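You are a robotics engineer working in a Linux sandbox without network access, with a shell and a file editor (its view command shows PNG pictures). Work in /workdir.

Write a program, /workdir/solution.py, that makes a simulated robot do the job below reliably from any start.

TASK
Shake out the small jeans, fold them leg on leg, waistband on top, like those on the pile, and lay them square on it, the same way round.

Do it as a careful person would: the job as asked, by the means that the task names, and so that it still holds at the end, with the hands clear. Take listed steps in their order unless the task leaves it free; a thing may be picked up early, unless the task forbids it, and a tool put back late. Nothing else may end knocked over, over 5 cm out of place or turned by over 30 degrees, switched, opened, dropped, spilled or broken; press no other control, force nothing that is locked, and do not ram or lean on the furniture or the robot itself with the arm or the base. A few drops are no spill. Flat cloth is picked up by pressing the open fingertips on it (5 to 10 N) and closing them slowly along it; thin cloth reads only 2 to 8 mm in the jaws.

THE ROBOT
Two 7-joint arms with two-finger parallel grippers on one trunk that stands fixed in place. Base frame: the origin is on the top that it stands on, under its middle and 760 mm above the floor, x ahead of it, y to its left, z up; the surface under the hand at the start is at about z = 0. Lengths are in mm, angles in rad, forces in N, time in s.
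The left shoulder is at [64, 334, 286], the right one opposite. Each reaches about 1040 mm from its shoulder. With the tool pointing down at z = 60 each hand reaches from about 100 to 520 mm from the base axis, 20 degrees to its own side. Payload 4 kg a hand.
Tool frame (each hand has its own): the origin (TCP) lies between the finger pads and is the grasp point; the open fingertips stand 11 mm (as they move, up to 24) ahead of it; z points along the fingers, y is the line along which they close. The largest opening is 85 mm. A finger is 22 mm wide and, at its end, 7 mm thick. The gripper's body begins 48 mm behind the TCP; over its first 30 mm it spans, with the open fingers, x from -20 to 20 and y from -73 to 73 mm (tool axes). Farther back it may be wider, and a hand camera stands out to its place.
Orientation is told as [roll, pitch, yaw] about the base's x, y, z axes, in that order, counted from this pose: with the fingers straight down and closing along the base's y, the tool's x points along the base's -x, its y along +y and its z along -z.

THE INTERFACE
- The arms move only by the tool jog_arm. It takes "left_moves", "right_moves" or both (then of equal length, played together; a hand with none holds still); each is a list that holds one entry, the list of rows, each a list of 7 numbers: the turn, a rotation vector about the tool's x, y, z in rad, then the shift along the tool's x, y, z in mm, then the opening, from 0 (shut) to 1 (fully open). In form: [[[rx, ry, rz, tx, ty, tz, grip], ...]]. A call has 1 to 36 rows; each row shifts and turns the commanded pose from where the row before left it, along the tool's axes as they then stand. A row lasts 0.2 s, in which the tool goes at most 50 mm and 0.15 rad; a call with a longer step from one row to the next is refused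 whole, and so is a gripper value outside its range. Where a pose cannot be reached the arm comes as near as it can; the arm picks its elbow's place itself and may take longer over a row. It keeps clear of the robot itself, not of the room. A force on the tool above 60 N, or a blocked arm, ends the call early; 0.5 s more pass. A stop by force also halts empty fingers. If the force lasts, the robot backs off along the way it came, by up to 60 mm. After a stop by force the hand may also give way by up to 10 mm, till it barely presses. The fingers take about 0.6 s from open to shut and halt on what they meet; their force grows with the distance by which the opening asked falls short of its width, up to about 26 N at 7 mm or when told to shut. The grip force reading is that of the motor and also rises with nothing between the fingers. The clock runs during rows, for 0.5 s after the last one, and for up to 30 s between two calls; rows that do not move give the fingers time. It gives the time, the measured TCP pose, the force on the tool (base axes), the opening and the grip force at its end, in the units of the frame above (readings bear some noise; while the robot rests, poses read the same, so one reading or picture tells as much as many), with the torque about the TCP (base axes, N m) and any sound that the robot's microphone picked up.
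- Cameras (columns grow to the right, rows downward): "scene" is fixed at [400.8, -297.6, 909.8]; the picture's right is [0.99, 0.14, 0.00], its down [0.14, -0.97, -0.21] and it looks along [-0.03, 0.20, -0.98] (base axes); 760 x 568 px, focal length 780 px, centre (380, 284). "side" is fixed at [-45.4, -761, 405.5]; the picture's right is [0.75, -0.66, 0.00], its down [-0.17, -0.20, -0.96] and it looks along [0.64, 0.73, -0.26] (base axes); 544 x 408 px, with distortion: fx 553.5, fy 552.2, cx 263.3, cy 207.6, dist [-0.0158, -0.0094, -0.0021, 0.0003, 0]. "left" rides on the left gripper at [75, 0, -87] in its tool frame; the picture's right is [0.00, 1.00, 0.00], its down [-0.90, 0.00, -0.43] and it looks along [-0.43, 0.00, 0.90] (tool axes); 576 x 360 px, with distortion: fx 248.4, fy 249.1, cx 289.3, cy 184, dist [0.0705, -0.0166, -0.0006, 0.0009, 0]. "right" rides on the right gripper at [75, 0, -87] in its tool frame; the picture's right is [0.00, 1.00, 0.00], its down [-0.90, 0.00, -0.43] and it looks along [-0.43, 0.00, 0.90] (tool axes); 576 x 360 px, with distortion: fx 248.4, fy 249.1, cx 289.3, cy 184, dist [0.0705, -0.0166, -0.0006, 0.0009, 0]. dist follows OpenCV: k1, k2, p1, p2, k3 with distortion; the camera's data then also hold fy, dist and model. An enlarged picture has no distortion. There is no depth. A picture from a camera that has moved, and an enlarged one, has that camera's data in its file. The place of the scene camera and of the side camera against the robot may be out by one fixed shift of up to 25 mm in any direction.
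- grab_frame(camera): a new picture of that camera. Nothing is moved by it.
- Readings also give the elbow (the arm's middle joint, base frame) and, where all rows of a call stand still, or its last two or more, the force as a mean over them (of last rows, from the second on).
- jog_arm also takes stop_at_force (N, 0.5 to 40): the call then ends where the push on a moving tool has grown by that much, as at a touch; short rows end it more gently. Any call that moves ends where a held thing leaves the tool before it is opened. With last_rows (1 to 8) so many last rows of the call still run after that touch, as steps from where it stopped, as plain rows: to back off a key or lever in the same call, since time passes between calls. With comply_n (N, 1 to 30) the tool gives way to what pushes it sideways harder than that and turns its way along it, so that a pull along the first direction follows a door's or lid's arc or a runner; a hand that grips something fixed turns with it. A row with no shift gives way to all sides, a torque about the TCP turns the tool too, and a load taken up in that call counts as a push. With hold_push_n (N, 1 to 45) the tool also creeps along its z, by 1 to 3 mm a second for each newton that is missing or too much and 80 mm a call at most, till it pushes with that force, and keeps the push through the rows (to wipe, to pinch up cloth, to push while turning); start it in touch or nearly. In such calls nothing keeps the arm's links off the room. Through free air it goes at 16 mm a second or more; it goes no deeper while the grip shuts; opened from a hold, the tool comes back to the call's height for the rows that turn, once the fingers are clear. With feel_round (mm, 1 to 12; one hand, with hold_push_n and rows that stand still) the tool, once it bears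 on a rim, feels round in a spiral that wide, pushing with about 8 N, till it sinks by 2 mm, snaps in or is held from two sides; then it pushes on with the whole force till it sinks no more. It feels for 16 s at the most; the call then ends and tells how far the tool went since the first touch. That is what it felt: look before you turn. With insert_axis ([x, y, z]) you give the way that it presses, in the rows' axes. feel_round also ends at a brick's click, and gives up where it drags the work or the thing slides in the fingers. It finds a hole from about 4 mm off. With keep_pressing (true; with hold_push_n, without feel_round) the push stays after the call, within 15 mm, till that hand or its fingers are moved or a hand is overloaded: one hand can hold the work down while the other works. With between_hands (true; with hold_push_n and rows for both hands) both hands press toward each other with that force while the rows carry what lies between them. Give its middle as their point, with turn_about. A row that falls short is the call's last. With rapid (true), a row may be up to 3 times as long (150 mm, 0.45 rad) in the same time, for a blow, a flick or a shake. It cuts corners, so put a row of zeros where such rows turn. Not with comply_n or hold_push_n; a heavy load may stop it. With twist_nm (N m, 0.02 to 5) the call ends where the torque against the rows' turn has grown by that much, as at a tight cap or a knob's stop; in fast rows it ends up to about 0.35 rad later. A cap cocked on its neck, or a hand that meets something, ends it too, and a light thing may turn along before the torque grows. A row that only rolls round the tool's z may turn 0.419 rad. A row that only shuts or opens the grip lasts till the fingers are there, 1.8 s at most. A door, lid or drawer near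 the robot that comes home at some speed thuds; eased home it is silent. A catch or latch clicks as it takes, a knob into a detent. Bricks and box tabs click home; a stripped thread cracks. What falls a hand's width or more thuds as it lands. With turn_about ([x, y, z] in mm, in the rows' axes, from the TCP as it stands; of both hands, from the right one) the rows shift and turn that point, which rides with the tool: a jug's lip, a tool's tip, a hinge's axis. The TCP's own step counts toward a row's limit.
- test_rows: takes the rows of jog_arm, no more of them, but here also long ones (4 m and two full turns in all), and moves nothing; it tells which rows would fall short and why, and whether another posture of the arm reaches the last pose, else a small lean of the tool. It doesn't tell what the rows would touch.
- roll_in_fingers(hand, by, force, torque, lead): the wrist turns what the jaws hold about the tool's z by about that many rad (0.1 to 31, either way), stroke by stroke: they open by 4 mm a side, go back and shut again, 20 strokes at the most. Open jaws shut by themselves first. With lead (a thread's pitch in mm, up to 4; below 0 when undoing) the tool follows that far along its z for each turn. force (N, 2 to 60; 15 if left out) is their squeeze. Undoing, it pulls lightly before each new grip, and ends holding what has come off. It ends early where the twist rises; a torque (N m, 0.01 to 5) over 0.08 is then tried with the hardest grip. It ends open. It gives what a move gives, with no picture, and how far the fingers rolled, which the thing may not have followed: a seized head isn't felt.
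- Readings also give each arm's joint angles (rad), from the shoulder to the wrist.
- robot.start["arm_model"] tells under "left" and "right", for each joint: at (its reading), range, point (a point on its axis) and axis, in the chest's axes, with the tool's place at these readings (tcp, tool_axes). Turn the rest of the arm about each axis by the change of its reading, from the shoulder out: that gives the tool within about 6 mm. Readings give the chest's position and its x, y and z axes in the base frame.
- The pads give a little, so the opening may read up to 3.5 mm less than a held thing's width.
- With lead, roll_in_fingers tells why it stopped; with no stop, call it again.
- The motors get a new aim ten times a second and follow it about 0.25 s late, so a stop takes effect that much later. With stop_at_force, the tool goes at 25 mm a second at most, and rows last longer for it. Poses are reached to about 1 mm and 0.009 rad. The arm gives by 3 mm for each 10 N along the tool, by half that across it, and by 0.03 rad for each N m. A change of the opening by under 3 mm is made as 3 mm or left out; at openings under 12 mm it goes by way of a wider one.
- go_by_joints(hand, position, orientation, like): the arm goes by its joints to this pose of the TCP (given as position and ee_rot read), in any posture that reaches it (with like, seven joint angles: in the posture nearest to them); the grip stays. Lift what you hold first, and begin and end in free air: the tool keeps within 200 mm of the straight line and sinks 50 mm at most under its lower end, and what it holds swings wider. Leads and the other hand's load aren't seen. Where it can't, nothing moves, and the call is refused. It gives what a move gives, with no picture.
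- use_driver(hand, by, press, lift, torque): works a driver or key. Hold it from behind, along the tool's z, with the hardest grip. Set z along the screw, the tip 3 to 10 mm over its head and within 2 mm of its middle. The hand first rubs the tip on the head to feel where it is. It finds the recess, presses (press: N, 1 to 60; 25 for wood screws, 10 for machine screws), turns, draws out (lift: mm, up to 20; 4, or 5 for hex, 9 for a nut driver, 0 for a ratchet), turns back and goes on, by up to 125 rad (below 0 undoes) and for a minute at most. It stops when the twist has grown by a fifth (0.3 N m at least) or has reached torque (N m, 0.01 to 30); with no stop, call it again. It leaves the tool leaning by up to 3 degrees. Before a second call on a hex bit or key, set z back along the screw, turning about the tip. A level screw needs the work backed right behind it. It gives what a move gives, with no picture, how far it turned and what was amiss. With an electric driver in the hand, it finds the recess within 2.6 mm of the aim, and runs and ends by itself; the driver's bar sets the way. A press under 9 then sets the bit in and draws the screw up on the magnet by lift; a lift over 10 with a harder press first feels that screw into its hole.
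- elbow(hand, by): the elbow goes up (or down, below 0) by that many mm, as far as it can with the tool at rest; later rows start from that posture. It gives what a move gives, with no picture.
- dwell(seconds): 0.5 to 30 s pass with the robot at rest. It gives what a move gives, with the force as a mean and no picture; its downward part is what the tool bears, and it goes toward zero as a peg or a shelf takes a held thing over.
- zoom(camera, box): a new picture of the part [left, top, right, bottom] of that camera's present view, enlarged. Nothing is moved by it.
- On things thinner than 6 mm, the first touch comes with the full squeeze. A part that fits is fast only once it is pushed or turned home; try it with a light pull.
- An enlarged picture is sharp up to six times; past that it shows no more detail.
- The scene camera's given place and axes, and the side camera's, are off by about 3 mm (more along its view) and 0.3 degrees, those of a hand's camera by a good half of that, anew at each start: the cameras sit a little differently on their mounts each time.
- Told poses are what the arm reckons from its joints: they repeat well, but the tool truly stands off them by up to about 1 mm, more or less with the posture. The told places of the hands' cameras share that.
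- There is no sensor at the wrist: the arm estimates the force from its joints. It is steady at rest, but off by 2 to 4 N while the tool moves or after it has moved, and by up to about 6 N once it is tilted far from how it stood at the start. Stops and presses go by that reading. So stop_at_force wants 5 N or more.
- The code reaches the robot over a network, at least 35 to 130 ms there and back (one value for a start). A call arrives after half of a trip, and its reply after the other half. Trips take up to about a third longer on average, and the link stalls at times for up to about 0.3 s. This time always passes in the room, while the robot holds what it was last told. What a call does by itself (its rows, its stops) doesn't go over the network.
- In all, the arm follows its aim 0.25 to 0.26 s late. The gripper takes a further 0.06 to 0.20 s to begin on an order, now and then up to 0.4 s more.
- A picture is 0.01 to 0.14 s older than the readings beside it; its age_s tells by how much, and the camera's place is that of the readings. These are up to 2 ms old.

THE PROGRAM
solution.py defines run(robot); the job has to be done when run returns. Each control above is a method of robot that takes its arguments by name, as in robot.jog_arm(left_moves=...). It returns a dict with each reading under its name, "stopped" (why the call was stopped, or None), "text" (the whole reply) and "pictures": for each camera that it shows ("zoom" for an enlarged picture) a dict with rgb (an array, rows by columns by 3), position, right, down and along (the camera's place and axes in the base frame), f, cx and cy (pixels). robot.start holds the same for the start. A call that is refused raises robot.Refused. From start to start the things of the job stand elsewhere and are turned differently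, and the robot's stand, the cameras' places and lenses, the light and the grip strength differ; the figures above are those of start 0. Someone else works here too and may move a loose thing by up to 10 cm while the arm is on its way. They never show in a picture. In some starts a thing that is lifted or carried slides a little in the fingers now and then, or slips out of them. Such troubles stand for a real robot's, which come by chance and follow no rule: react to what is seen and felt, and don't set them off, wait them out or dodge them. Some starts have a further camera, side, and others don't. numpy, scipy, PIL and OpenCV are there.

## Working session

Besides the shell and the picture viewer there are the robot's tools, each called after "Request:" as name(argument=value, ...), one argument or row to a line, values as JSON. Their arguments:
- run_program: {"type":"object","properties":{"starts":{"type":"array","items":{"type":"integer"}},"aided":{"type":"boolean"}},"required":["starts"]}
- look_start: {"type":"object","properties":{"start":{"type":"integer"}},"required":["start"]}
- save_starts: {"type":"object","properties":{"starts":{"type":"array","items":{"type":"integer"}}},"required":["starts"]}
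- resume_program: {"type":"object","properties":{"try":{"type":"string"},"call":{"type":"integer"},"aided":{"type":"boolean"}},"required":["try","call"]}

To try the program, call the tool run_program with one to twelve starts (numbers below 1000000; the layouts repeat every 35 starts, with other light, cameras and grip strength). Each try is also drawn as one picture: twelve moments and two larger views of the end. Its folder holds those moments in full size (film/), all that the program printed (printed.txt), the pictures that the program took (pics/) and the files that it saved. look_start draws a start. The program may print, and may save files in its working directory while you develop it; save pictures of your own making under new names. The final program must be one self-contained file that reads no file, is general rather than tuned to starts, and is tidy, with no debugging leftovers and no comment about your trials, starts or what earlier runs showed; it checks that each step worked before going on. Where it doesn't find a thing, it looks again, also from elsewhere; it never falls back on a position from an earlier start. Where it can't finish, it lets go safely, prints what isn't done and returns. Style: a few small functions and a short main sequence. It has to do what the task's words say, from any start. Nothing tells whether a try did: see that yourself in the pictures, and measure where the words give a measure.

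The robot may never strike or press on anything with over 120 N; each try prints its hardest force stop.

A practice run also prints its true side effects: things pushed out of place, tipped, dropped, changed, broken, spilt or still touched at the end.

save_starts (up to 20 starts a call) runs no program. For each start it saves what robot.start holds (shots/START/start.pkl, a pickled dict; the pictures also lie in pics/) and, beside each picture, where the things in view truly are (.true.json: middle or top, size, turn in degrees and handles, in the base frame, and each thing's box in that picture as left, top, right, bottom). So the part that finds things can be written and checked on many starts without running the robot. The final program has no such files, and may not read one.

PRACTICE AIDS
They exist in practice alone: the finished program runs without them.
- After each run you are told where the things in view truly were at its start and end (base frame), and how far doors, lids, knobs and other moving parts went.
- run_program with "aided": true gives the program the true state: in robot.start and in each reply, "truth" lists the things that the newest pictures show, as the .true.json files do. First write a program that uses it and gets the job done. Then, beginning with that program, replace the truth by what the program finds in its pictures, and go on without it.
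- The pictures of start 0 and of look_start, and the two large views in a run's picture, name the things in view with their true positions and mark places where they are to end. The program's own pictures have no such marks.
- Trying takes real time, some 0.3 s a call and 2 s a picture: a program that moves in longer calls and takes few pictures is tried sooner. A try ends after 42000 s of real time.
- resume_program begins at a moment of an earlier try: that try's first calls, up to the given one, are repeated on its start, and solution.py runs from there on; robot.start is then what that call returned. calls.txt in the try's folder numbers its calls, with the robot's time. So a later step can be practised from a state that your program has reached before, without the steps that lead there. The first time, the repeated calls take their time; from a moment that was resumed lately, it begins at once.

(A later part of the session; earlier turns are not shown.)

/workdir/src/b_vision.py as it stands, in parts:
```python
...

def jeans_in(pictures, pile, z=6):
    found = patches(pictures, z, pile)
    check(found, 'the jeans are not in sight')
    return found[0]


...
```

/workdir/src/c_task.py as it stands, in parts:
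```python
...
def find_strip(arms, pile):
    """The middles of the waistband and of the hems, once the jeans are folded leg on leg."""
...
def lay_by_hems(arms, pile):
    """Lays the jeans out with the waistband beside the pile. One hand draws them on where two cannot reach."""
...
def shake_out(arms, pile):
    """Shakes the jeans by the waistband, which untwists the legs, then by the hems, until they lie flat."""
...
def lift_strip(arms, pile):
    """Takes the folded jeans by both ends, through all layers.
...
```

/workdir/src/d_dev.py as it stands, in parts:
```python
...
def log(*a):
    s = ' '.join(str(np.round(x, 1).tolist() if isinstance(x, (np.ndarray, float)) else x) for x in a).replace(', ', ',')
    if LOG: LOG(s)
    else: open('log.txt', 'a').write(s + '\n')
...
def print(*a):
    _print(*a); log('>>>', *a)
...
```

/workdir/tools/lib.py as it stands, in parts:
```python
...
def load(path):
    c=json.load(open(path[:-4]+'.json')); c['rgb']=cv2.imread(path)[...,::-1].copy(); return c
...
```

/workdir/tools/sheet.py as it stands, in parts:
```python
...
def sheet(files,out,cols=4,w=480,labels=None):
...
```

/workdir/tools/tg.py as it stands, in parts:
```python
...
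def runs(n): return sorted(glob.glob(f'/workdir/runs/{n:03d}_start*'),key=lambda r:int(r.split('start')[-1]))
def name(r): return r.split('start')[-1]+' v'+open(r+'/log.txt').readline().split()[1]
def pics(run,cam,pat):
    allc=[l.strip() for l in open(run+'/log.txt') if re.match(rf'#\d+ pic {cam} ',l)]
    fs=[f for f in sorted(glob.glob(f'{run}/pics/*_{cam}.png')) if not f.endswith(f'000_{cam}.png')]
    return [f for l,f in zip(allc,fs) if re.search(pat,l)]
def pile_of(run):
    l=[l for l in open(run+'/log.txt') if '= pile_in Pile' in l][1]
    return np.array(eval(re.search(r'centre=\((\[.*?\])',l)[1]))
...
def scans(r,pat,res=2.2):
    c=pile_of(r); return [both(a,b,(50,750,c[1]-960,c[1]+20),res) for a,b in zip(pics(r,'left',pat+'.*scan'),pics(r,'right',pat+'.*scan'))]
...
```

View /workdir/viz/a.png

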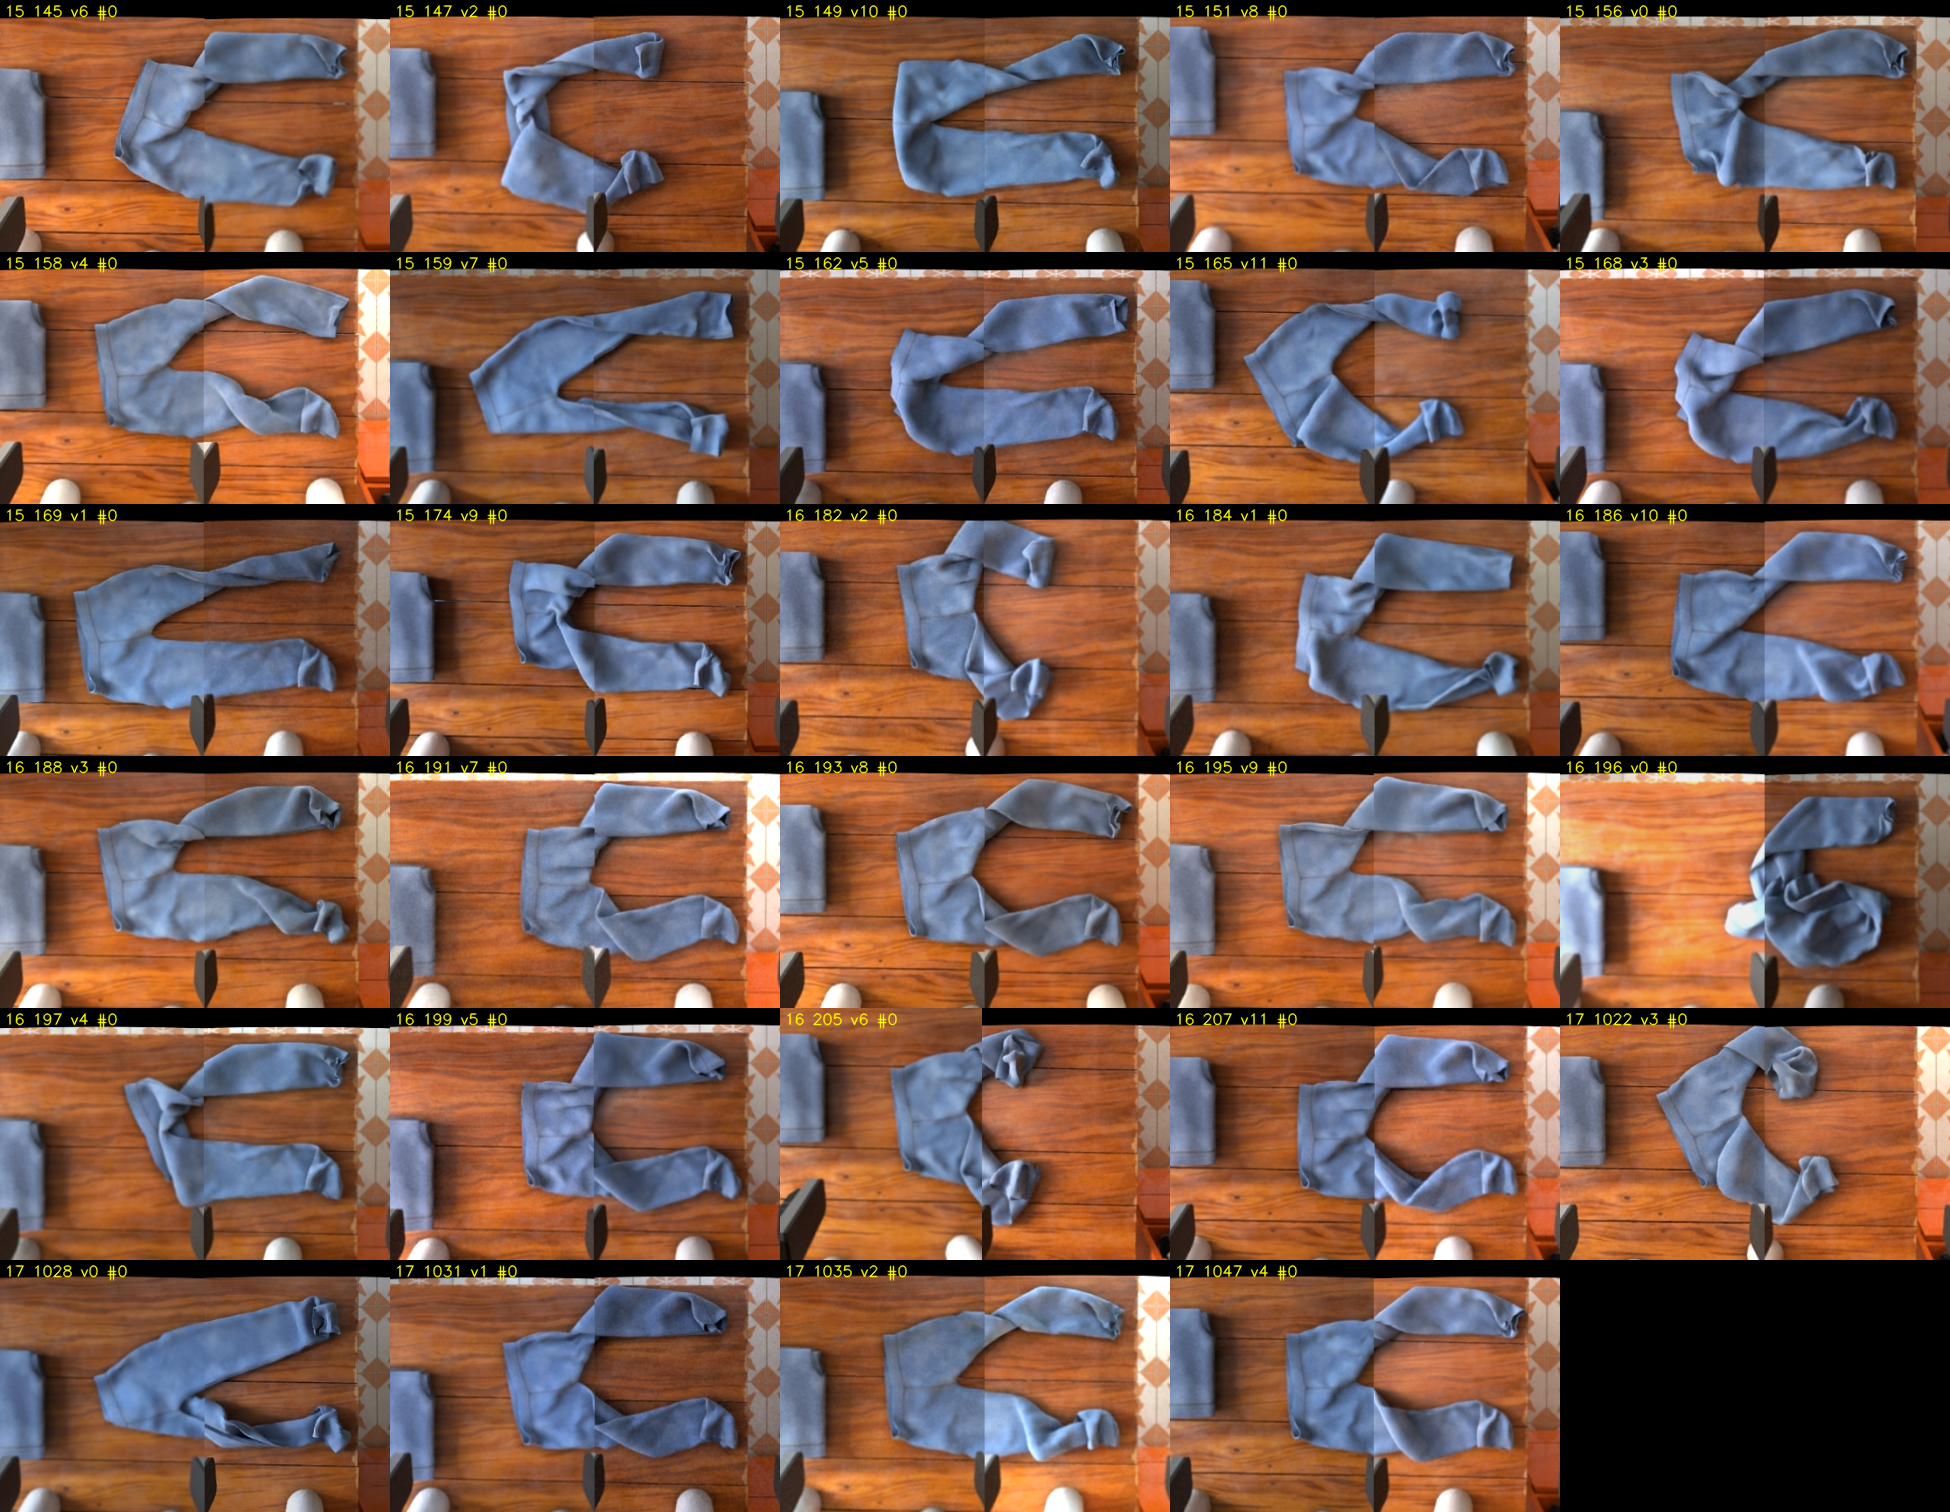

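```bash
cd /workdir; f() { cut -c1-330 | sed -E 's/ E\[[^]]*\] q\[[^]]*\]?//g; s/ E\[.*$//'; }; grep -A32 '^#190 ' runs/017_start1047/log.txt | f; echo; grep -A22 '^#152 ' runs/017_start1022/log.txt | f; echo; for r in runs/01[4567]_*; do grep -E 'lift_strip.move|stack.move' $r/log.txt | grep -oE ' r:\[[^]]*\] w[0-9.]+' | grep -oE 'w[0-9.]+' | head -5 | tr '\n' ' ' | sed "s|^|$r |"; echo; done | grep w; cat > /tmp/s47.py <<'E'
import sys; sys.path.insert(0,'/workdir/tools')
from tg import *
ims=[];lab=[]
for N in (15,16,17):
  for r in runs(N):
    for k,s in enumerate(scans(r,'lay_by_hems(?=.scan)')): 
        ims.append(s[30:]); lab.append(f'{N} '+name(r)+f' #{k}')
        ims.append(scans(r,' shake_out(?=.scan)')[k][30:]); lab.append('after')
r=runs(17)[-1]
ims+= [scans(r,'find_strip')[0][30:]]; lab+=['1047 strip']
for f in pics(r,'right','lift_strip$'): ims.append(cv2.imread(f)); lab.append('lifted')
sheet(ims,'/workdir/viz/a.png',4,480,lab)
E
python3 /tmp/s47.py
```

```text
#190 [428.2/8021] lift_strip.move s0 l:[297,-47,204] w10.9 F[-1,0,-1] L[-6,0] Y-2 r:[279,-297,206] w6.8 F[0,0,-1] L[-36,1] Y-2 
#191 pic right lift_strip
    T {'centre': [282,-169,103],'corners': [[235,-10,218],[215,-308,180],[317,-326,215],[340,-6,190]],'top_z': 245,'own_corners': [[273,-333,209],[218,-298,198],[235,-10,218],[252,-21,186]],'lies_open': 0.2,'neck': [332,-6,196]}
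   = left_behind np.False_
#192 [432.9/8169] stack.move s0 l:[557,364,327] w9.6 F[0,0,-1] L[-2,3] Y-89 r:[329,362,297] w6.5 F[0,1,-1] L[-16,31] Y-91 
#193 [434.6/8202] stack s0 l:[557,364,331] w9.6 F[0,0,-1] L[-2,3] Y-90 r:[326,367,296] w6.5 F[0,2,0] L[-16,31] Y-91 
#194 pic left U
    T {'centre': [448,320,177],'corners': [[295,400,294],[305,134,9],[597,319,318],[577,433,339]],'top_z': 371,'own_corners': [[292,395,303],[293,150,18],[577,433,339],[574,411,310]],'lies_open': 0.21,'neck': [597,328,324]}
#195 [436.6/8243] stack.move s0 l:[623,366,217] w9.6 F[0,1,1] L[-2,3] Y-90 r:[326,367,194] w6.5 F[0,0,0] L[-15,31] Y-91 
#196 [438.3/8283] stack.move s0 l:[623,366,217] w9.6 F[0,1,1] L[-2,3] Y-90 r:[404,363,80] w6.5 F[0,1,1] L[-16,31] Y-91 
#197 pic scene pre stack.stroke_out
    T {'centre': [478,322,97],'corners': [[256,186,8],[305,134,8],[664,322,204],[621,442,245]],'top_z': 257,'own_corners': [[375,388,97],[293,149,18],[656,429,226],[645,410,196]],'lies_open': 0.28,'neck': [663,330,210]}
#198 pic side pre stack.stroke_out
    T {'centre': [478,322,97],'corners': [[256,186,8],[305,134,8],[664,322,204],[621,442,245]],'top_z': 257,'own_corners': [[375,389,97],[293,149,18],[656,429,226],[645,410,196]],'lies_open': 0.29,'neck': [663,330,210]}
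#199 [439.6/8314] stack.stroke_out s0 l:[623,366,217] w9.6 F[0,1,1] L[-2,3] Y-90 r:[404,362,79] w13.5 F[-1,2,0] L[-15,31] Y-91 
#200 [441.7/8352] stack.stroke_out.move s0 l:[623,366,217] w9.6 F[0,1,1] L[-2,3] Y-90 r:[496,364,85] w39.5 F[-2,0,1] L[-10,36] Y-91 
#201 [443.0/8369] stack.stroke_out.lift_clear.move s3 l:[623,366,217] w9.6 F[0,1,1] L[-2,3] Y-90 r:[495,370,188] w85.3 F[0,0,-2] L[-4,49] Y-91 
#202 [445.2/8400] stack.move s0 l:[623,366,217] w9.6 F[0,1,1] L[-2,3] Y-90 r:[432,75,450] w85.3 F[1,1,0] L[5,22] Y0 
#203 pic right hems
    T {'centre': [483,321,97],'corners': [[256,186,8],[305,134,8],[663,321,204],[619,442,244]],'top_z': 257,'own_corners': [[449,425,67],[293,149,18],[655,430,226],[645,410,196]],'lies_open': 0.29,'neck': [663,330,210]}
#204 [448.2/8462] stack.move s0 l:[389,354,94] w9.9 F[2,0,1] L[-2,3] Y-90 r:[432,74,451] w85.3 F[0,1,0] L[5,22] Y0 
#205 pic right held
    T {'centre': [423,319,69],'corners': [[256,186,8],[305,134,8],[564,271,70],[520,446,74]],'top_z': 134,'own_corners': [[439,430,64],[293,149,18],[425,416,109],[422,398,86]],'lies_open': 0.24,'neck': [429,313,98]}
#206 pic scene pre stack.stroke_out
#207 pic side pre stack.stroke_out
#208 [449.9/8504] stack.stroke_out s0 l:[389,354,93] w14.8 F[1,1,0] L[-3,3] Y-90 r:[432,74,451] w85.3 F[0,1,0] L[5,22] Y0 
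#209 [452.2/8552] stack.stroke_out.move s0 l:[286,354,89] w60.3 F[0,0,2] L[-3,3] Y-90 r:[432,74,450] w85.3 F[0,1,0] L[5,22] Y0 
#210 [453.8/8579] stack.stroke_out.lift_clear.move s0 l:[286,354,196] w85.3 F[1,1,0] L[-2,3] Y-90 r:[432,74,450] w85.3 F[0,1,0] L[5,22] Y0 
#211 [459.7/8605] tidy.overhang.swing s0 l:[430,266,400] w85.3 F[1,2,0] L[10,0] Y0 r:[432,74,451] w85.3 F[0,1,0] L[5,22] Y0 
#212 pic left tidy.overhang
    T {'centre': [418,318,67],'corners': [[306,425,60],[305,134,8],[565,270,65],[521,446,74]],'top_z': 106,'own_corners': [[441,430,62],[293,149,18],[306,425,60],[318,413,90]],'lies_open': 0.27,'neck': [291,301,90]}
   overhang [-0.0,-1.0] 42.0
#213 [461.9/8611] tidy.tidy.iron.touch.move s0 l:[438,360,185] w7.3 F[-1,0,0] L[-10,0] Y90 r:[432,74,451] w85.3 F[0,1,0] L[5,22] Y0 

#152 [363.6/6920] shake_out.lay_by_hems.shake_and_lay.shake_and_lay.raise_elbow s0 l:[473,-464,10] w2.4 F[0,2,0] L[11,-36] Y-0 r:[325,-468,14] w3.2 F[-1,2,0] L[8,14] Y-0  !!right hand out of reach,approached as far as the arm can:row
#153 pic scene pre shake_out.lay_by_hems.stroke_out
    T {'centre': [393,-141,18],'corners': [[259,199,36],[276,-462,12],[501,-463,15],[512,208,62]],'top_z': 72,'own_corners': [[306,-450,21],[473,-438,15],[512,208,62],[259,199,36]],'lies_open': 0.87,'neck': [376,208,55]}
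#154 pic side pre shake_out.lay_by_hems.stroke_out
    T {'centre': [393,-141,18],'corners': [[259,199,36],[276,-462,12],[501,-463,16],[512,208,62]],'top_z': 72,'own_corners': [[306,-450,21],[473,-438,15],[512,208,62],[259,199,36]],'lies_open': 0.87,'neck': [376,208,55]}
#155 [365.1/6977] shake_out.lay_by_hems.stroke_out s0 l:[473,-465,11] w14.0 F[0,1,4] L[11,-36] Y-0 r:[326,-469,14] w14.4 F[-1,1,-1] L[8,14] Y-0 
#156 [367.2/7031] shake_out.lay_by_hems.stroke_out.move s1 l:[473,-506,25] w40.4 F[1,0,1] L[15,-43] Y-0 r:[327,-511,18] w40.4 F[-2,2,-1] L[8,14] Y-0 
#157 [369.2/7056] shake_out.lay_by_hems.stroke_out.lift_clear.move s0 l:[476,-513,128] w85.2 F[0,-1,2] L[15,-44] Y-0 r:[327,-510,118] w85.2 F[-1,1,-1] L[8,13] Y-0 
#158 [373.5/7071] shake_out.lay_by_hems.scan.swing s0 l:[379,-82,451] w85.2 F[1,0,1] L[10,0] Y-0 r:[326,-511,129] w85.2 F[-1,1,-1] L[8,13] Y-0 
#159 [376.8/7081] shake_out.lay_by_hems.scan.swing s0 l:[379,-82,450] w85.2 F[1,0,1] L[10,0] Y-0 r:[379,-572,450] w85.2 F[-1,2,-1] L[10,0] Y-0 
#160 pic left shake_out.lay_by_hems.scan
    T {'centre': [393,-140,18],'corners': [[256,194,44],[297,-487,10],[505,-465,5],[512,207,62]],'top_z': 72,'own_corners': [[305,-480,25],[480,-458,25],[512,207,62],[259,199,36]],'lies_open': 0.89,'neck': [376,208,55]}
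#161 pic right shake_out.lay_by_hems.scan
#162 [379.2/7090] shake_out.lay_by_hems.touch.move s0 l:[379,-82,451] w85.2 F[1,0,1] L[10,0] Y-0 r:[370,-450,104] w85.2 F[-1,0,-2] L[0,9] Y-90 
#163 [380.6/7104] shake_out.lay_by_hems.touch.move s0 l:[379,-82,451] w85.2 F[1,0,1] L[10,0] Y-0 r:[370,-449,7] w85.2 F[-1,2,-1] L[0,9] Y-90 
#164 [381.9/7138] shake_out.lay_by_hems.touch.rest s0 l:[379,-82,451] w85.2 F[1,0,1] L[10,0] Y-0 r:[371,-448,3] w85.6 F[-2,0,8] L[0,9] Y-90 
#165 [384.5/7202] shake_out.lay_by_hems s0 l:[379,-82,451] w85.2 F[1,0,1] L[10,0] Y-0 r:[373,-639,-2] w87.2 F[0,9,15] L[0,9] Y-90 
#166 [385.5/7225] shake_out.lay_by_hems.lift_clear.move s0 l:[379,-82,450] w85.2 F[0,0,0] L[10,0] Y-0 r:[371,-641,101] w85.2 F[-1,1,-1] L[0,9] Y-90 
#167 [389.2/7237] shake_out.scan.swing s0 l:[379,-82,450] w85.2 F[0,0,0] L[10,0] Y-0 r:[379,-572,449] w85.2 F[0,1,-2] L[10,0] Y-0 
#168 pic left shake_out.scan
    T {'centre': [404,-253,8],'corners': [[294,-650,10],[404,-668,11],[564,-1,15],[255,16,15]],'top_z': 37,'own_corners': [[320,-665,25],[481,-460,25],[500,71,11],[257,12,24]],'lies_open': 0.8,'neck': [372,48,2]}
#169 pic right shake_out.scan
   flat 710.0 257.5 [305.2,322.8,323.8,246.0,229.8,119.0,112.4] 90.0

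runs/014_start180 w9.2 w8.5 w8.5 w8.5 w84.9 
runs/014_start185 w8.8 w8.8 w8.8 w8.3 w85.2 
runs/014_start187 w8.0 w7.7 w7.7 w7.7 w85.0 
runs/015_start145 w8.4 w8.4 w8.4 w8.4 w85.2 
runs/015_start151 w8.0 w7.6 w7.6 w7.6 w85.3 
runs/015_start156 w5.2 w4.8 w4.8 w4.8 w84.8 
runs/015_start158 w10.0 w7.3 w7.3 w7.3 w85.3 
runs/015_start165 w9.4 w9.1 w9.1 w9.1 w85.0 
runs/015_start169 w6.9 w6.4 w6.4 w6.4 w84.9 
runs/015_start174 w6.4 w6.1 w6.1 w6.1 w85.3 
runs/016_start182 w8.5 w8.5 w8.5 w8.5 w84.8 
runs/016_start184 w8.7 w8.4 w8.4 w8.4 w85.1 
runs/016_start186 w9.2 w9.2 w9.2 w9.2 w84.8 
runs/016_start195 w8.7 w8.7 w8.7 w8.7 w85.2 
runs/016_start207 w9.6 w9.2 w9.2 w9.2 w85.1 
runs/017_start1031 w7.5 w7.2 w7.2 w7.5 w85.3 
runs/017_start1047 w6.8 w6.5 w6.5 w6.5 w85.3 
```

View /workdir/viz/a.png

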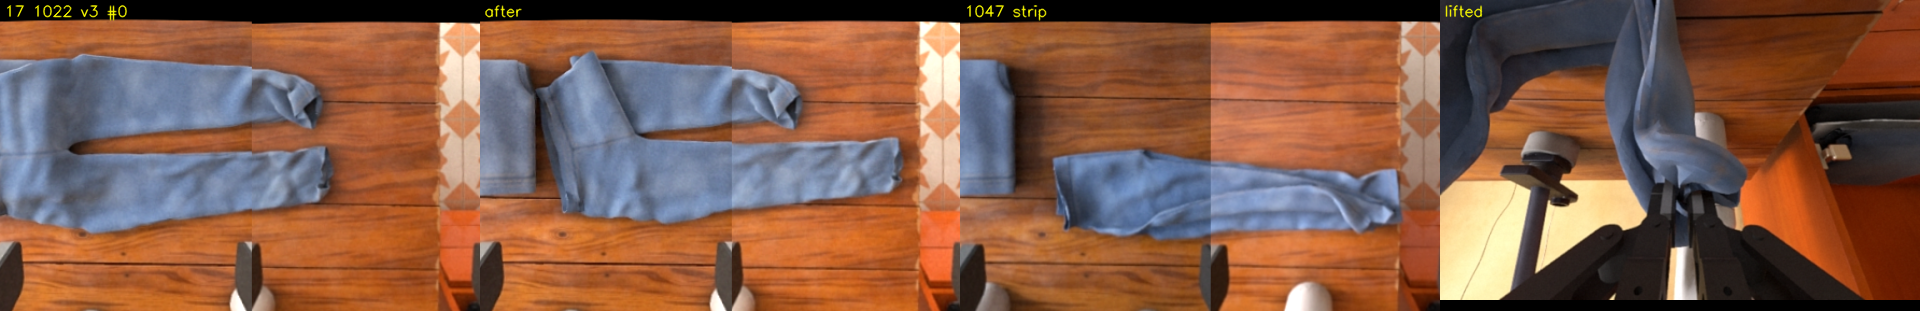

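```bash
cd /workdir; cat tools/lib.py | head -40; cat tools/dry.py | head -70; cat > /tmp/t1.py <<'E'
import sys; sys.path.insert(0,'/workdir/tools')
from tg import *
S={}; exec(open('/workdir/src/a_arms.py').read()+open('/workdir/src/b_vision.py').read(),S)
r=runs(17)[0]; c=pile_of(r)
P=S['Pile'](c,np.array([1.,0]),np.array([132.,100]))
p=[load(pics(r,h,'lay_by_hems.scan')[0]) for h in ('left','right')]
pts=S['jeans_in'](p,P)
for y in (-400,-420,-440,-450,-460,-470,-480):
    x=np.sort(pts[np.abs(pts[:,1]-y)<1,0]); b=np.nonzero(np.diff(x)>3)[0]; print(y,x[[0,-1]] if len(x) else '',x[b],x[b+1])
print(S['astride'](pts,np.array([400.,-450])))
cv2.imwrite('/workdir/viz/a.png',np.hstack([p[1]['rgb'][...,::-1],np.repeat(S['denim'](p[1])[...,None]*255,3,2)]))
E
python3 /tmp/t1.py
```

```text
import numpy as np, cv2, json, pickle
from scipy.spatial.transform import Rotation as Rot
R0=np.diag([-1.,1,-1])
def project(c,P):
    P=np.asarray(P,float); d=P-np.asarray(c['position'])
    x,y,z=d@np.asarray(c['right']),d@np.asarray(c['down']),d@np.asarray(c['along'])
    ok=z>1; z=np.where(ok,z,1); x,y=x/z,y/z
    if c.get('dist') is not None:
        k1,k2,p1,p2,k3=c['dist']; r=x*x+y*y; ok&=r<2.6
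        s=1+k1*r+k2*r*r+k3*r**3
        x,y=x*s+2*p1*x*y+p2*(r+2*x*x),y*s+p1*(r+2*y*y)+2*p2*x*y
    u=np.stack([c['f']*x+c['cx'],c.get('fy',c['f'])*y+c['cy']],-1)
    u[~ok]=-1e4
    return u
def ray(c,uv):
    uv=np.asarray(uv,float).reshape(-1,1,2)
    K=np.array([[c['f'],0,c['cx']],[0,c.get('fy',c['f']),c['cy']],[0,0,1]])
    n=cv2.undistortPoints(uv,K,np.asarray(c.get('dist',np.zeros(5)),float))[:,0]
    return n[:,:1]*np.asarray(c['right'])+n[:,1:]*np.asarray(c['down'])+np.asarray(c['along'])
def onplane(c,uv,z=0):
    d=ray(c,uv); p=np.asarray(c['position']); return p+d*((z-p[2])/d[:,2:])
def ortho(c,x0=-100,x1=900,y0=-900,y1=900,res=2,z=0):
    # picture: up = +x, left = +y
    xs=np.arange(x1,x0,-res); ys=np.arange(y1,y0,-res)
    X,Y=np.meshgrid(xs,ys,indexing='ij'); u=project(c,np.stack([X,Y,np.full(X.shape,z)],-1)).astype(np.float32)
    return cv2.remap(c['rgb'],u[...,0],u[...,1],cv2.INTER_LINEAR)
def load(path):
    c=json.load(open(path[:-4]+'.json')); c['rgb']=cv2.imread(path)[...,::-1].copy(); return c
def start(s): return pickle.load(open(f'/workdir/shots/{s}/start.pkl','rb'))
import os,sys,glob,json,time,copy,re; sys.path.insert(0,'/workdir/tools')
from lib import *; from mock import Mock
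n=int(sys.argv[1]); verbose=len(sys.argv)>2
G={'__name__':'sol'}; exec(open('/workdir/solution.py').read(),G)
def pile(s):
    th=[t for f in glob.glob(f'/workdir/shots/{s}/pics/000_*.true.json') for t in json.load(open(f))['things']]
    return np.array([t for t in th if 'folded' in t['name'] and t['centre'][2]>25][0]['centre'][:2])
C=pile(n); PILE=G['Pile'](C,G['unit'](np.radians(-47. if n==6 else 0.)),np.array([132,100.]))
def shape(poly):
    ch=np.zeros(G['SHAPE'],np.uint8); G['paint'](ch,np.array(poly,float),1); return G['PLACES'][ch>0]
def seen(*a,**k):
    w=G['where'](); x=G['lane'](PILE); h=105 if C[1]>300 else 75
    half=[(0,0),(133,0),(163,100),(175,160),(178,230),(h+58,710),(h-58,710),(0,235)]
    full=half+[(-u,s) for u,s in half[::-1]]
    if 'loose' in w: return shape([C+(190,-470)+np.array(p) for p in[(-120,-100),(0,-230),(60,-220),(110,0),(60,130),(-100,110)]])
    if 'hems' in w and 'find_hems' in w: return shape([(x+u,C[1]-150-710+s) for u,s in[(0,0),(133,0),(178,220),(163,710),(47,710),(0,235),(-47,710),(-163,710),(-178,220),(-133,0)]])
    if 'strip' in w: return shape([(x-u,C[1]-145-s) for u,s in half])
    return shape([(x+u,C[1]-145-s) for u,s in full])
class M(Mock):
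    def grab_frame(s,camera): return {'pictures':{camera:None}}
m=M(n); m.r['stopped']=None; back={}
def LOG(s):
    st=re.search(r' s(\d+) l:',s)
    if verbose and ' pic ' not in s or s.startswith('>>>') or (st and int(st[1])>12) or 'sway' in s or ('crowd' in s and float(s.split()[-1])>10): print(re.sub(r' (F|E%s)\[[^]]*\]|np.float64|array'%('' if len(sys.argv)>3 else '|q'),'',re.sub(r'(\.\d\d)\d+',r'\1',s))[:230])
G['LOG']=LOG; G['variant']=lambda name:int(os.environ.get('V',n)); G['_print']=lambda *a:None; G['WORKING_TIME']=int(os.environ.get('T',50))
G['left_behind']=lambda *a:False; G['rumpled']=lambda *a:.3; G['jeans_in']=seen; G['pile_in']=lambda p:PILE; G['stitching']=lambda *a:0
G['patches']=lambda *a:[shape([C+p for p in[(-130,-100),(130,-100),(130,100),(-130,100)]])]
def tail(arms,pile,spot=None):
    arms.look(left=spot); return {'left':(spot+[-50,-30],np.array([0,-1.]))}
G['find_tail']=tail
print('====',n,C); t0=time.time(); G['run'](m); print([b[:4] for b in m.bad[:8]],round(m.t),round(time.time()-t0))

for h in('left','right'):
    T=np.array([[t[0],*t[2:]] for t in m.trace if t[1]==h]); k=T[:,1].argmin(); w=np.hypot(np.maximum(T[:,1]-(C[0]-380),0),np.maximum(T[:,2]-(C[1]-912),0))
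    print('   elbow',h,'wall gap',T[k,1]-(C[0]-640),'at',T[k,0],*(('wardrobe',w.min().round(),'at',T[w.argmin(),0]) if h=='right' else ()))
-400 [266. 374.] [] []
-420 [268. 378.] [] []
-440 [270. 380.] [] []
-450 [270. 384.] [] []
-460 [272. 386.] [] []
-470 [284. 386.] [] []
-480 [294. 378.] [] []
[ 370. -450.]
```

View /workdir/viz/a.png

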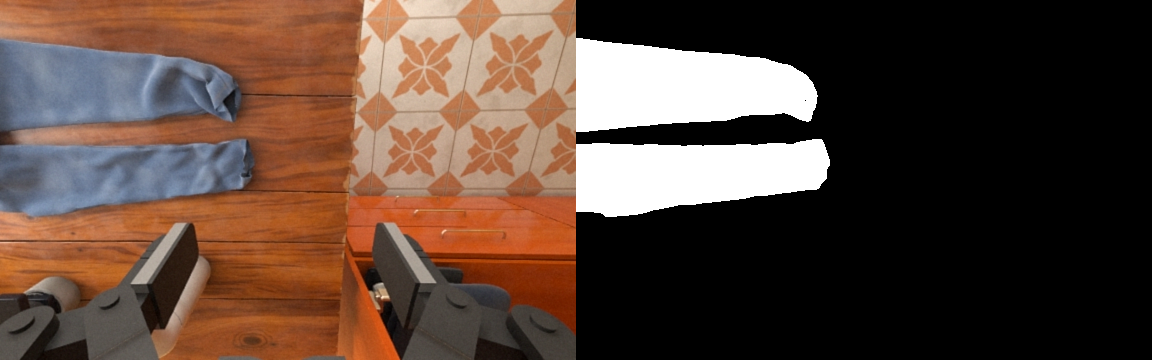

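```bash
cd /workdir; grep -A1 -E 'pic (right (ironed|pressed|final|held)|left tidy.overhang|left tidy.tidy.overhang|scene final)' runs/017_start1031/log.txt | grep -v '^--' | cut -c1-260; sed -n '/TIDY OK/,$p' runs/017_start1031/log.txt | cut -c1-200 | sed -E 's/ E\[[^]]*\] q\[[^]]*\]?//g; s/ E\[.*$//'; cat > /tmp/s48.py <<'E'
import sys; sys.path.insert(0,'/workdir/tools')
from tg import *
ims=[];lab=[]
r=runs(17)[2]; print(r)
fs=pics(r,'left','overhang')
for f in fs: ims.append(cv2.resize(cv2.imread(f)[20:300,100:480],None,fx=2,fy=2,interpolation=cv2.INTER_CUBIC)); lab.append(f[-12:])
ims.append(cv2.resize(cv2.imread(pics(r,'right','pressed')[0])[10:190,140:384],None,fx=3,fy=3,interpolation=cv2.INTER_CUBIC)); lab.append('right')
sheet(ims,'/workdir/viz/a.png',3,600,lab)
E
python3 /tmp/s48.py
```

```text
#201 pic right held
    T {'centre': [268,421,74],'corners': [[145,367,66],[393,332,72],[406,499,76],[162,496,67]],'top_z': 138,'own_corners': [[220,429,89],[285,443,70],[288,460,132],[274,440,92]],'lies_open': 0.2,'neck': [282,382,110]}
#208 pic left tidy.overhang
    T {'centre': [256,421,72],'corners': [[140,354,86],[390,336,68],[398,499,68],[155,499,58]],'top_z': 129,'own_corners': [[213,429,85],[285,443,74],[150,485,93],[171,443,127]],'lies_open': 0.21,'neck': [140,354,86]}
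#214 pic right ironed
    T {'centre': [256,421,71],'corners': [[139,354,84],[389,336,70],[397,499,69],[155,499,58]],'top_z': 128,'own_corners': [[211,430,85],[284,443,73],[149,484,93],[170,442,126]],'lies_open': 0.21,'neck': [139,354,84]}
#220 pic right ironed
    T {'centre': [255,421,71],'corners': [[138,349,85],[389,336,70],[397,499,69],[155,499,57]],'top_z': 130,'own_corners': [[210,430,85],[284,443,73],[148,484,91],[160,448,123]],'lies_open': 0.21,'neck': [136,353,76]}
#225 pic right pressed
    T {'centre': [255,421,71],'corners': [[138,348,84],[389,336,70],[397,499,69],[155,500,58]],'top_z': 123,'own_corners': [[210,430,85],[284,443,73],[146,485,87],[157,450,111]],'lies_open': 0.21,'neck': [136,352,75]}
#227 pic left tidy.tidy.overhang
   overhang [-0.0,-1.0] -4.0
#229 pic left tidy.tidy.overhang
   overhang [1.0,0.0] 4.0
#231 pic left tidy.tidy.overhang
   overhang [0.0,1.0] 0.0
#233 pic left tidy.tidy.overhang
   overhang [-1.0,-0.0] 12.0
#234 pic scene final
#235 pic side final
#236 pic right final
REFUSED go_by_joints tidy.loosen.scan.swing it found no way there; nothing moved
>>> TIDY OK
#234 pic scene final
#235 pic side final
#236 pic right final
REFUSED go_by_joints tidy.loosen.scan.swing it found no way there; nothing moved
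#237 [516.3/9729] tidy.loosen.scan.move s0 l:[380,169,451] w85.3 F[-1,0,0] L[10,0] Y-0 r:[378,-323,451] w85.3 F[2,0,-1] L[10,0] Y-0
#238 pic left tidy.loosen.scan
#239 pic right tidy.loosen.scan
#240 [520.3/9740] tidy.loosen.pinch.touch.move s0 l:[227,422,187] w34.8 F[0,0,-1] L[0,-21] Y90 r:[378,-322,451] w85.3 F[2,0,-1] L[10,0] Y-0
#241 [521.3/9749] tidy.loosen.pinch.touch.move s0 l:[226,418,82] w34.8 F[-2,0,2] L[0,-21] Y90 r:[378,-323,452] w85.3 F[2,0,0] L[10,0] Y-0
#242 [522.7/9800] tidy.loosen.pinch.touch.rest s0 l:[226,417,79] w34.8 F[-3,-1,4] L[0,-21] Y90 r:[378,-322,451] w85.3 F[2,0,0] L[10,0] Y-0
#243 [531.6/10173] tidy.loosen.pinch s0 l:[226,415,76] w4.1 F[0,-1,8] L[0,-21] Y90 r:[378,-322,451] w85.3 F[2,0,0] L[10,0] Y-0
#244 [535.4/10304] tidy.loosen.move s1 l:[431,266,845] w3.2 F[-1,-1,-4] L[59,-31] Y-0 r:[394,-322,449] w85.3 F[1,1,0] L[10,0] Y0
#245 pic scene pre tidy.loosen.put_down
    T {'centre': [456,265,511],'corners': [[373,299,361],[470,173,167],[565,275,281],[427,348,753]],'top_z': 862,'own_corners': [[556,264,236],[451,223,152],[405,292,609],[427,330,831]],'lies_open': 0
#246 pic side pre tidy.loosen.put_down
    T {'centre': [450,264,510],'corners': [[359,300,385],[420,187,655],[556,251,247],[515,350,588]],'top_z': 862,'own_corners': [[550,257,234],[439,226,151],[394,297,611],[423,329,833]],'lies_open': 0
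#247 [543.5/10415] tidy.loosen.put_down.move s1 l:[436,-308,55] w2.3 F[-1,0,-2] L[5,-5] Y-0 r:[394,-577,449] w85.3 F[1,0,0] L[10,0] Y-0
#248 [544.7/10433] tidy.loosen.put_down s0 l:[438,-309,42] w85.3 F[0,-2,-1] L[5,-5] Y-0 r:[394,-577,449] w85.3 F[1,0,0] L[10,0] Y-0
#249 [545.9/10450] tidy.loosen.put_down.move s0 l:[437,-307,185] w85.3 F[-2,-1,-4] L[8,-11] Y0 r:[394,-577,449] w85.3 F[1,0,0] L[10,0] Y-0
#250 [550.5/10466] tidy.loosen.put_down.park.swing s0 l:[394,330,451] w85.3 F[-1,1,-1] L[11,0] Y0 r:[394,-577,449] w85.3 F[1,0,0] L[10,0] Y-0
#251 [553.8/10473] tidy.loosen.put_down.park.swing s0 l:[394,330,450] w85.3 F[-1,1,-1] L[10,0] Y0 r:[394,-330,450] w85.3 F[0,0,-1] L[10,0] Y-0
#252 [556.2/10477] tidy.scan.swing s0 l:[379,168,450] w85.3 F[-1,-2,-1] L[10,0] Y0 r:[394,-330,450] w85.3 F[0,0,-1] L[10,0] Y-0
#253 [557.1/10479] tidy.scan.swing s0 l:[379,168,450] w85.3 F[-1,-2,-1] L[10,0] Y0 r:[379,-322,451] w85.3 F[2,2,-1] L[10,0] Y-0
#254 pic left tidy.scan
    T {'centre': [423,-122,19],'corners': [[377,117,17],[317,-278,12],[530,-292,9],[440,137,37]],'top_z': 92,'own_corners': [[518,22,10],[387,46,4],[422,-130,32],[524,-285,24]],'lies_open': 0.35,'neck
#255 pic right tidy.scan
#256 [561.6/10489] tidy.follow_pile.swing s0 l:[284,418,360] w85.3 F[-1,-1,-2] L[10,0] Y0 r:[379,-322,450] w85.3 F[2,1,-1] L[10,0] Y-0
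#257 pic left tidy.follow_pile
   = pile_in Pile(centre=([275.,417.]),along=([1.00e+00,-1.22e-16]),half=([131.,99.]))
pile now Pile(centre=array([275.,417.]),along=array([ 1.0000000e+00,-1.2246468e-16]),half=array([131., 99.]))
>>> time up
/workdir/runs/017_start1031
```

View /workdir/viz/a.png

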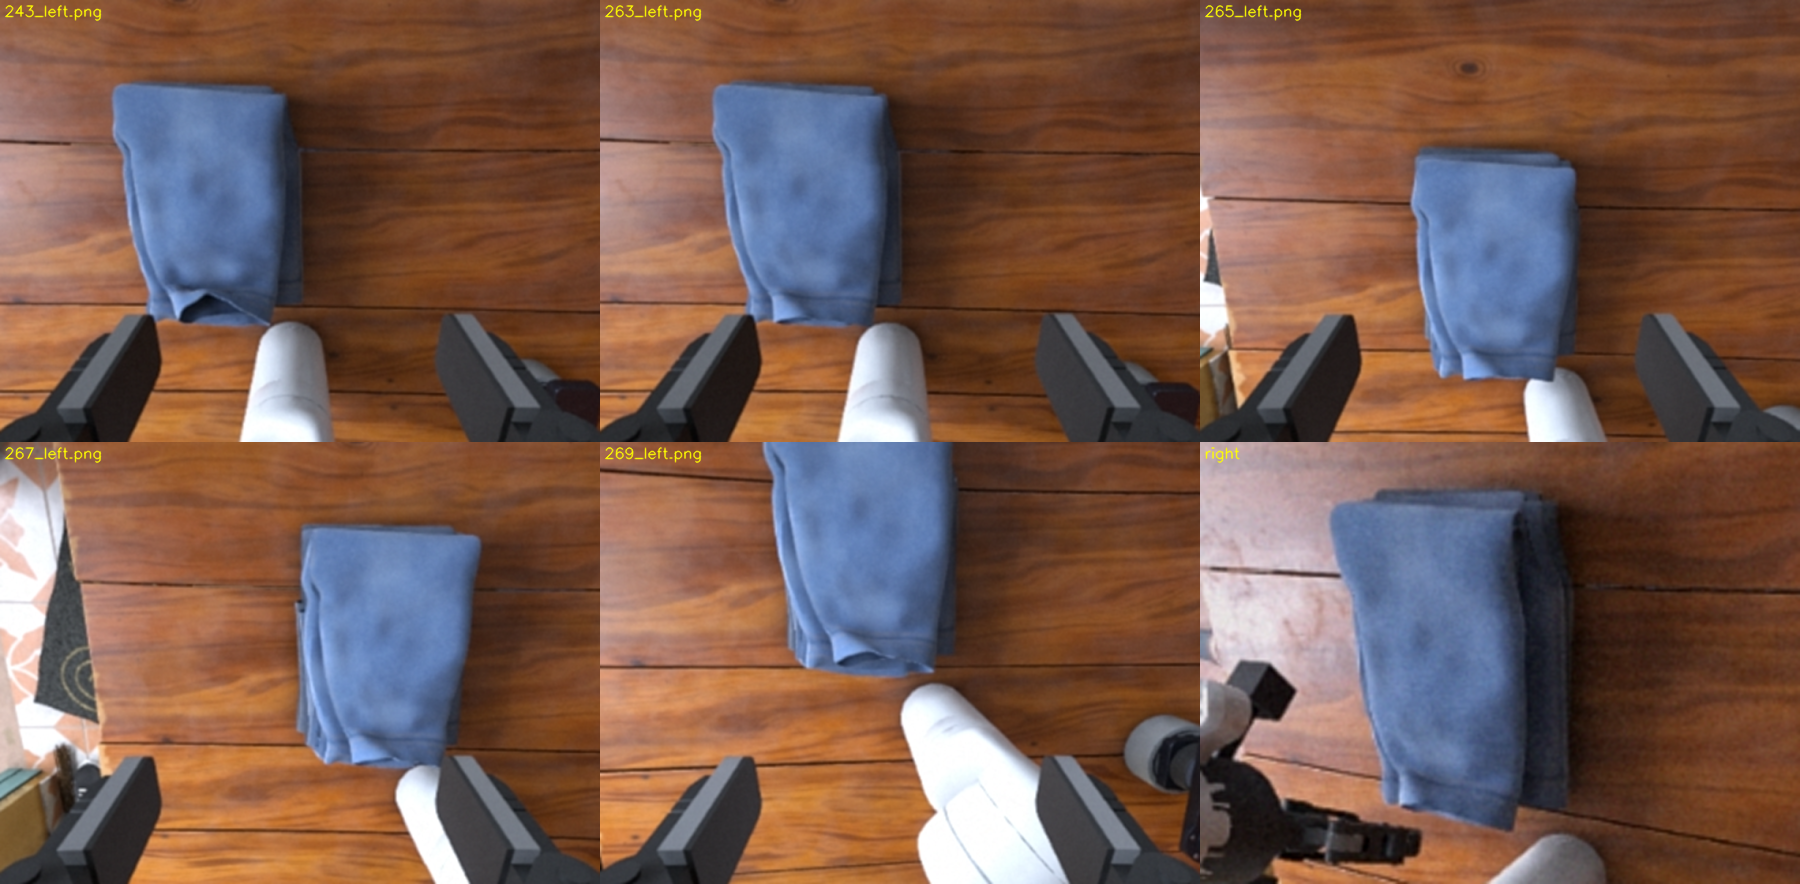

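```bash
cd /workdir; cat > /tmp/s49.py <<'E'
import sys; sys.path.insert(0,'/workdir/tools')
from tg import *
ims=[];lab=[]
for N in (15,16,17):
  for r in runs(N):
    T=open(r+'/log.txt').read(); L=T.split('\n')
    hip=(re.search(r"HIP': (\d+)",T) or [0,'?'])[1]
    for i,l in enumerate(L):
        if re.match(r'#\d+ pic left lift_strip.find_strip.scan',l):
            ts=[x for x in L[i-6:i+3] if x.startswith('    T')]
            if not ts: continue
            t=eval(ts[-1].strip()[2:]); o=np.array(t['own_corners'])
            fin=[eval(x.strip()[2:]) for x in L[i:(T.split('\n').index('>>> TIDY OK') if '>>> TIDY OK' in L else len(L))] if x.startswith('    T')][-1]; f=np.array(fin['own_corners'])
            print(N,name(r),hip,'hem',o[1]-o[0],'waist',o[2]-o[3],'| final hem',f[1]-f[0],'waist',f[2]-f[3],fin['top_z'])
            break
    for s in scans(r,'find_strip',1.6)[:1]: ims.append(s[130:370]); lab.append(f'{N} '+name(r)+' '+hip)
sheet(ims,'/workdir/viz/a.png',3,610,lab)
E
python3 /tmp/s49.py
```

```text
15 145 v6 ? hem [  2  53 -10] waist [-9 49 15] | final hem [-19  -5  -1] waist [-76 -68  22] 108
15 151 v8 ? hem [22 41 -5] waist [35 14  8] | final hem [-27 -14   6] waist [-52 -52  -9] 111
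15 156 v0 ? hem [-13  64  -6] waist [23 16 18] | final hem [-5 26 -2] waist [-41 -27 -10] 113
15 158 v4 ? hem [-1 28  8] waist [43 16 12] | final hem [-2 22 -4] waist [-49 -46  -8] 111
15 165 v11 ? hem [ 2 11 11] waist [-5  0 29] | final hem [24  7 -6] waist [-32  -5 -24] 120
15 169 v1 ? hem [ 30 -74 -33] waist [-24  25  31] | final hem [ 77 346  41] waist [-67  -9 -31] 107
15 174 v9 ? hem [-22  18  15] waist [26 18  6] | final hem [47 31 -7] waist [-76 -20   1] 122
16 182 v2 125 hem [-11  10  13] waist [16 -3 33] | final hem [42 14  0] waist [-34  -5 -21] 127
16 184 v1 85 hem [-10   2   6] waist [-29 -18  18] | final hem [120  49  -6] waist [-13  27 -30] 127
16 186 v10 125 hem [ 2 45  3] waist [-12 -15  37] | final hem [37 23 -5] waist [-29  18 -33] 129
16 195 v9 85 hem [12 38  5] waist [ 13 -12  34] | final hem [41 14 -6] waist [-24  -8 -36] 133
16 207 v11 125 hem [-2 42 -9] waist [27 -6  4] | final hem [61 39  1] waist [-16 -33   0] 123
17 1031 v1 85 hem [ 5 50 13] waist [-25 -16  31] | final hem [ 74  13 -12] waist [-11  35 -24] 123
17 1047 v4 85 hem [-8 49  5] waist [-23 -22  32] | final hem [-82  19  -5] waist [-114   72   21] 58
```

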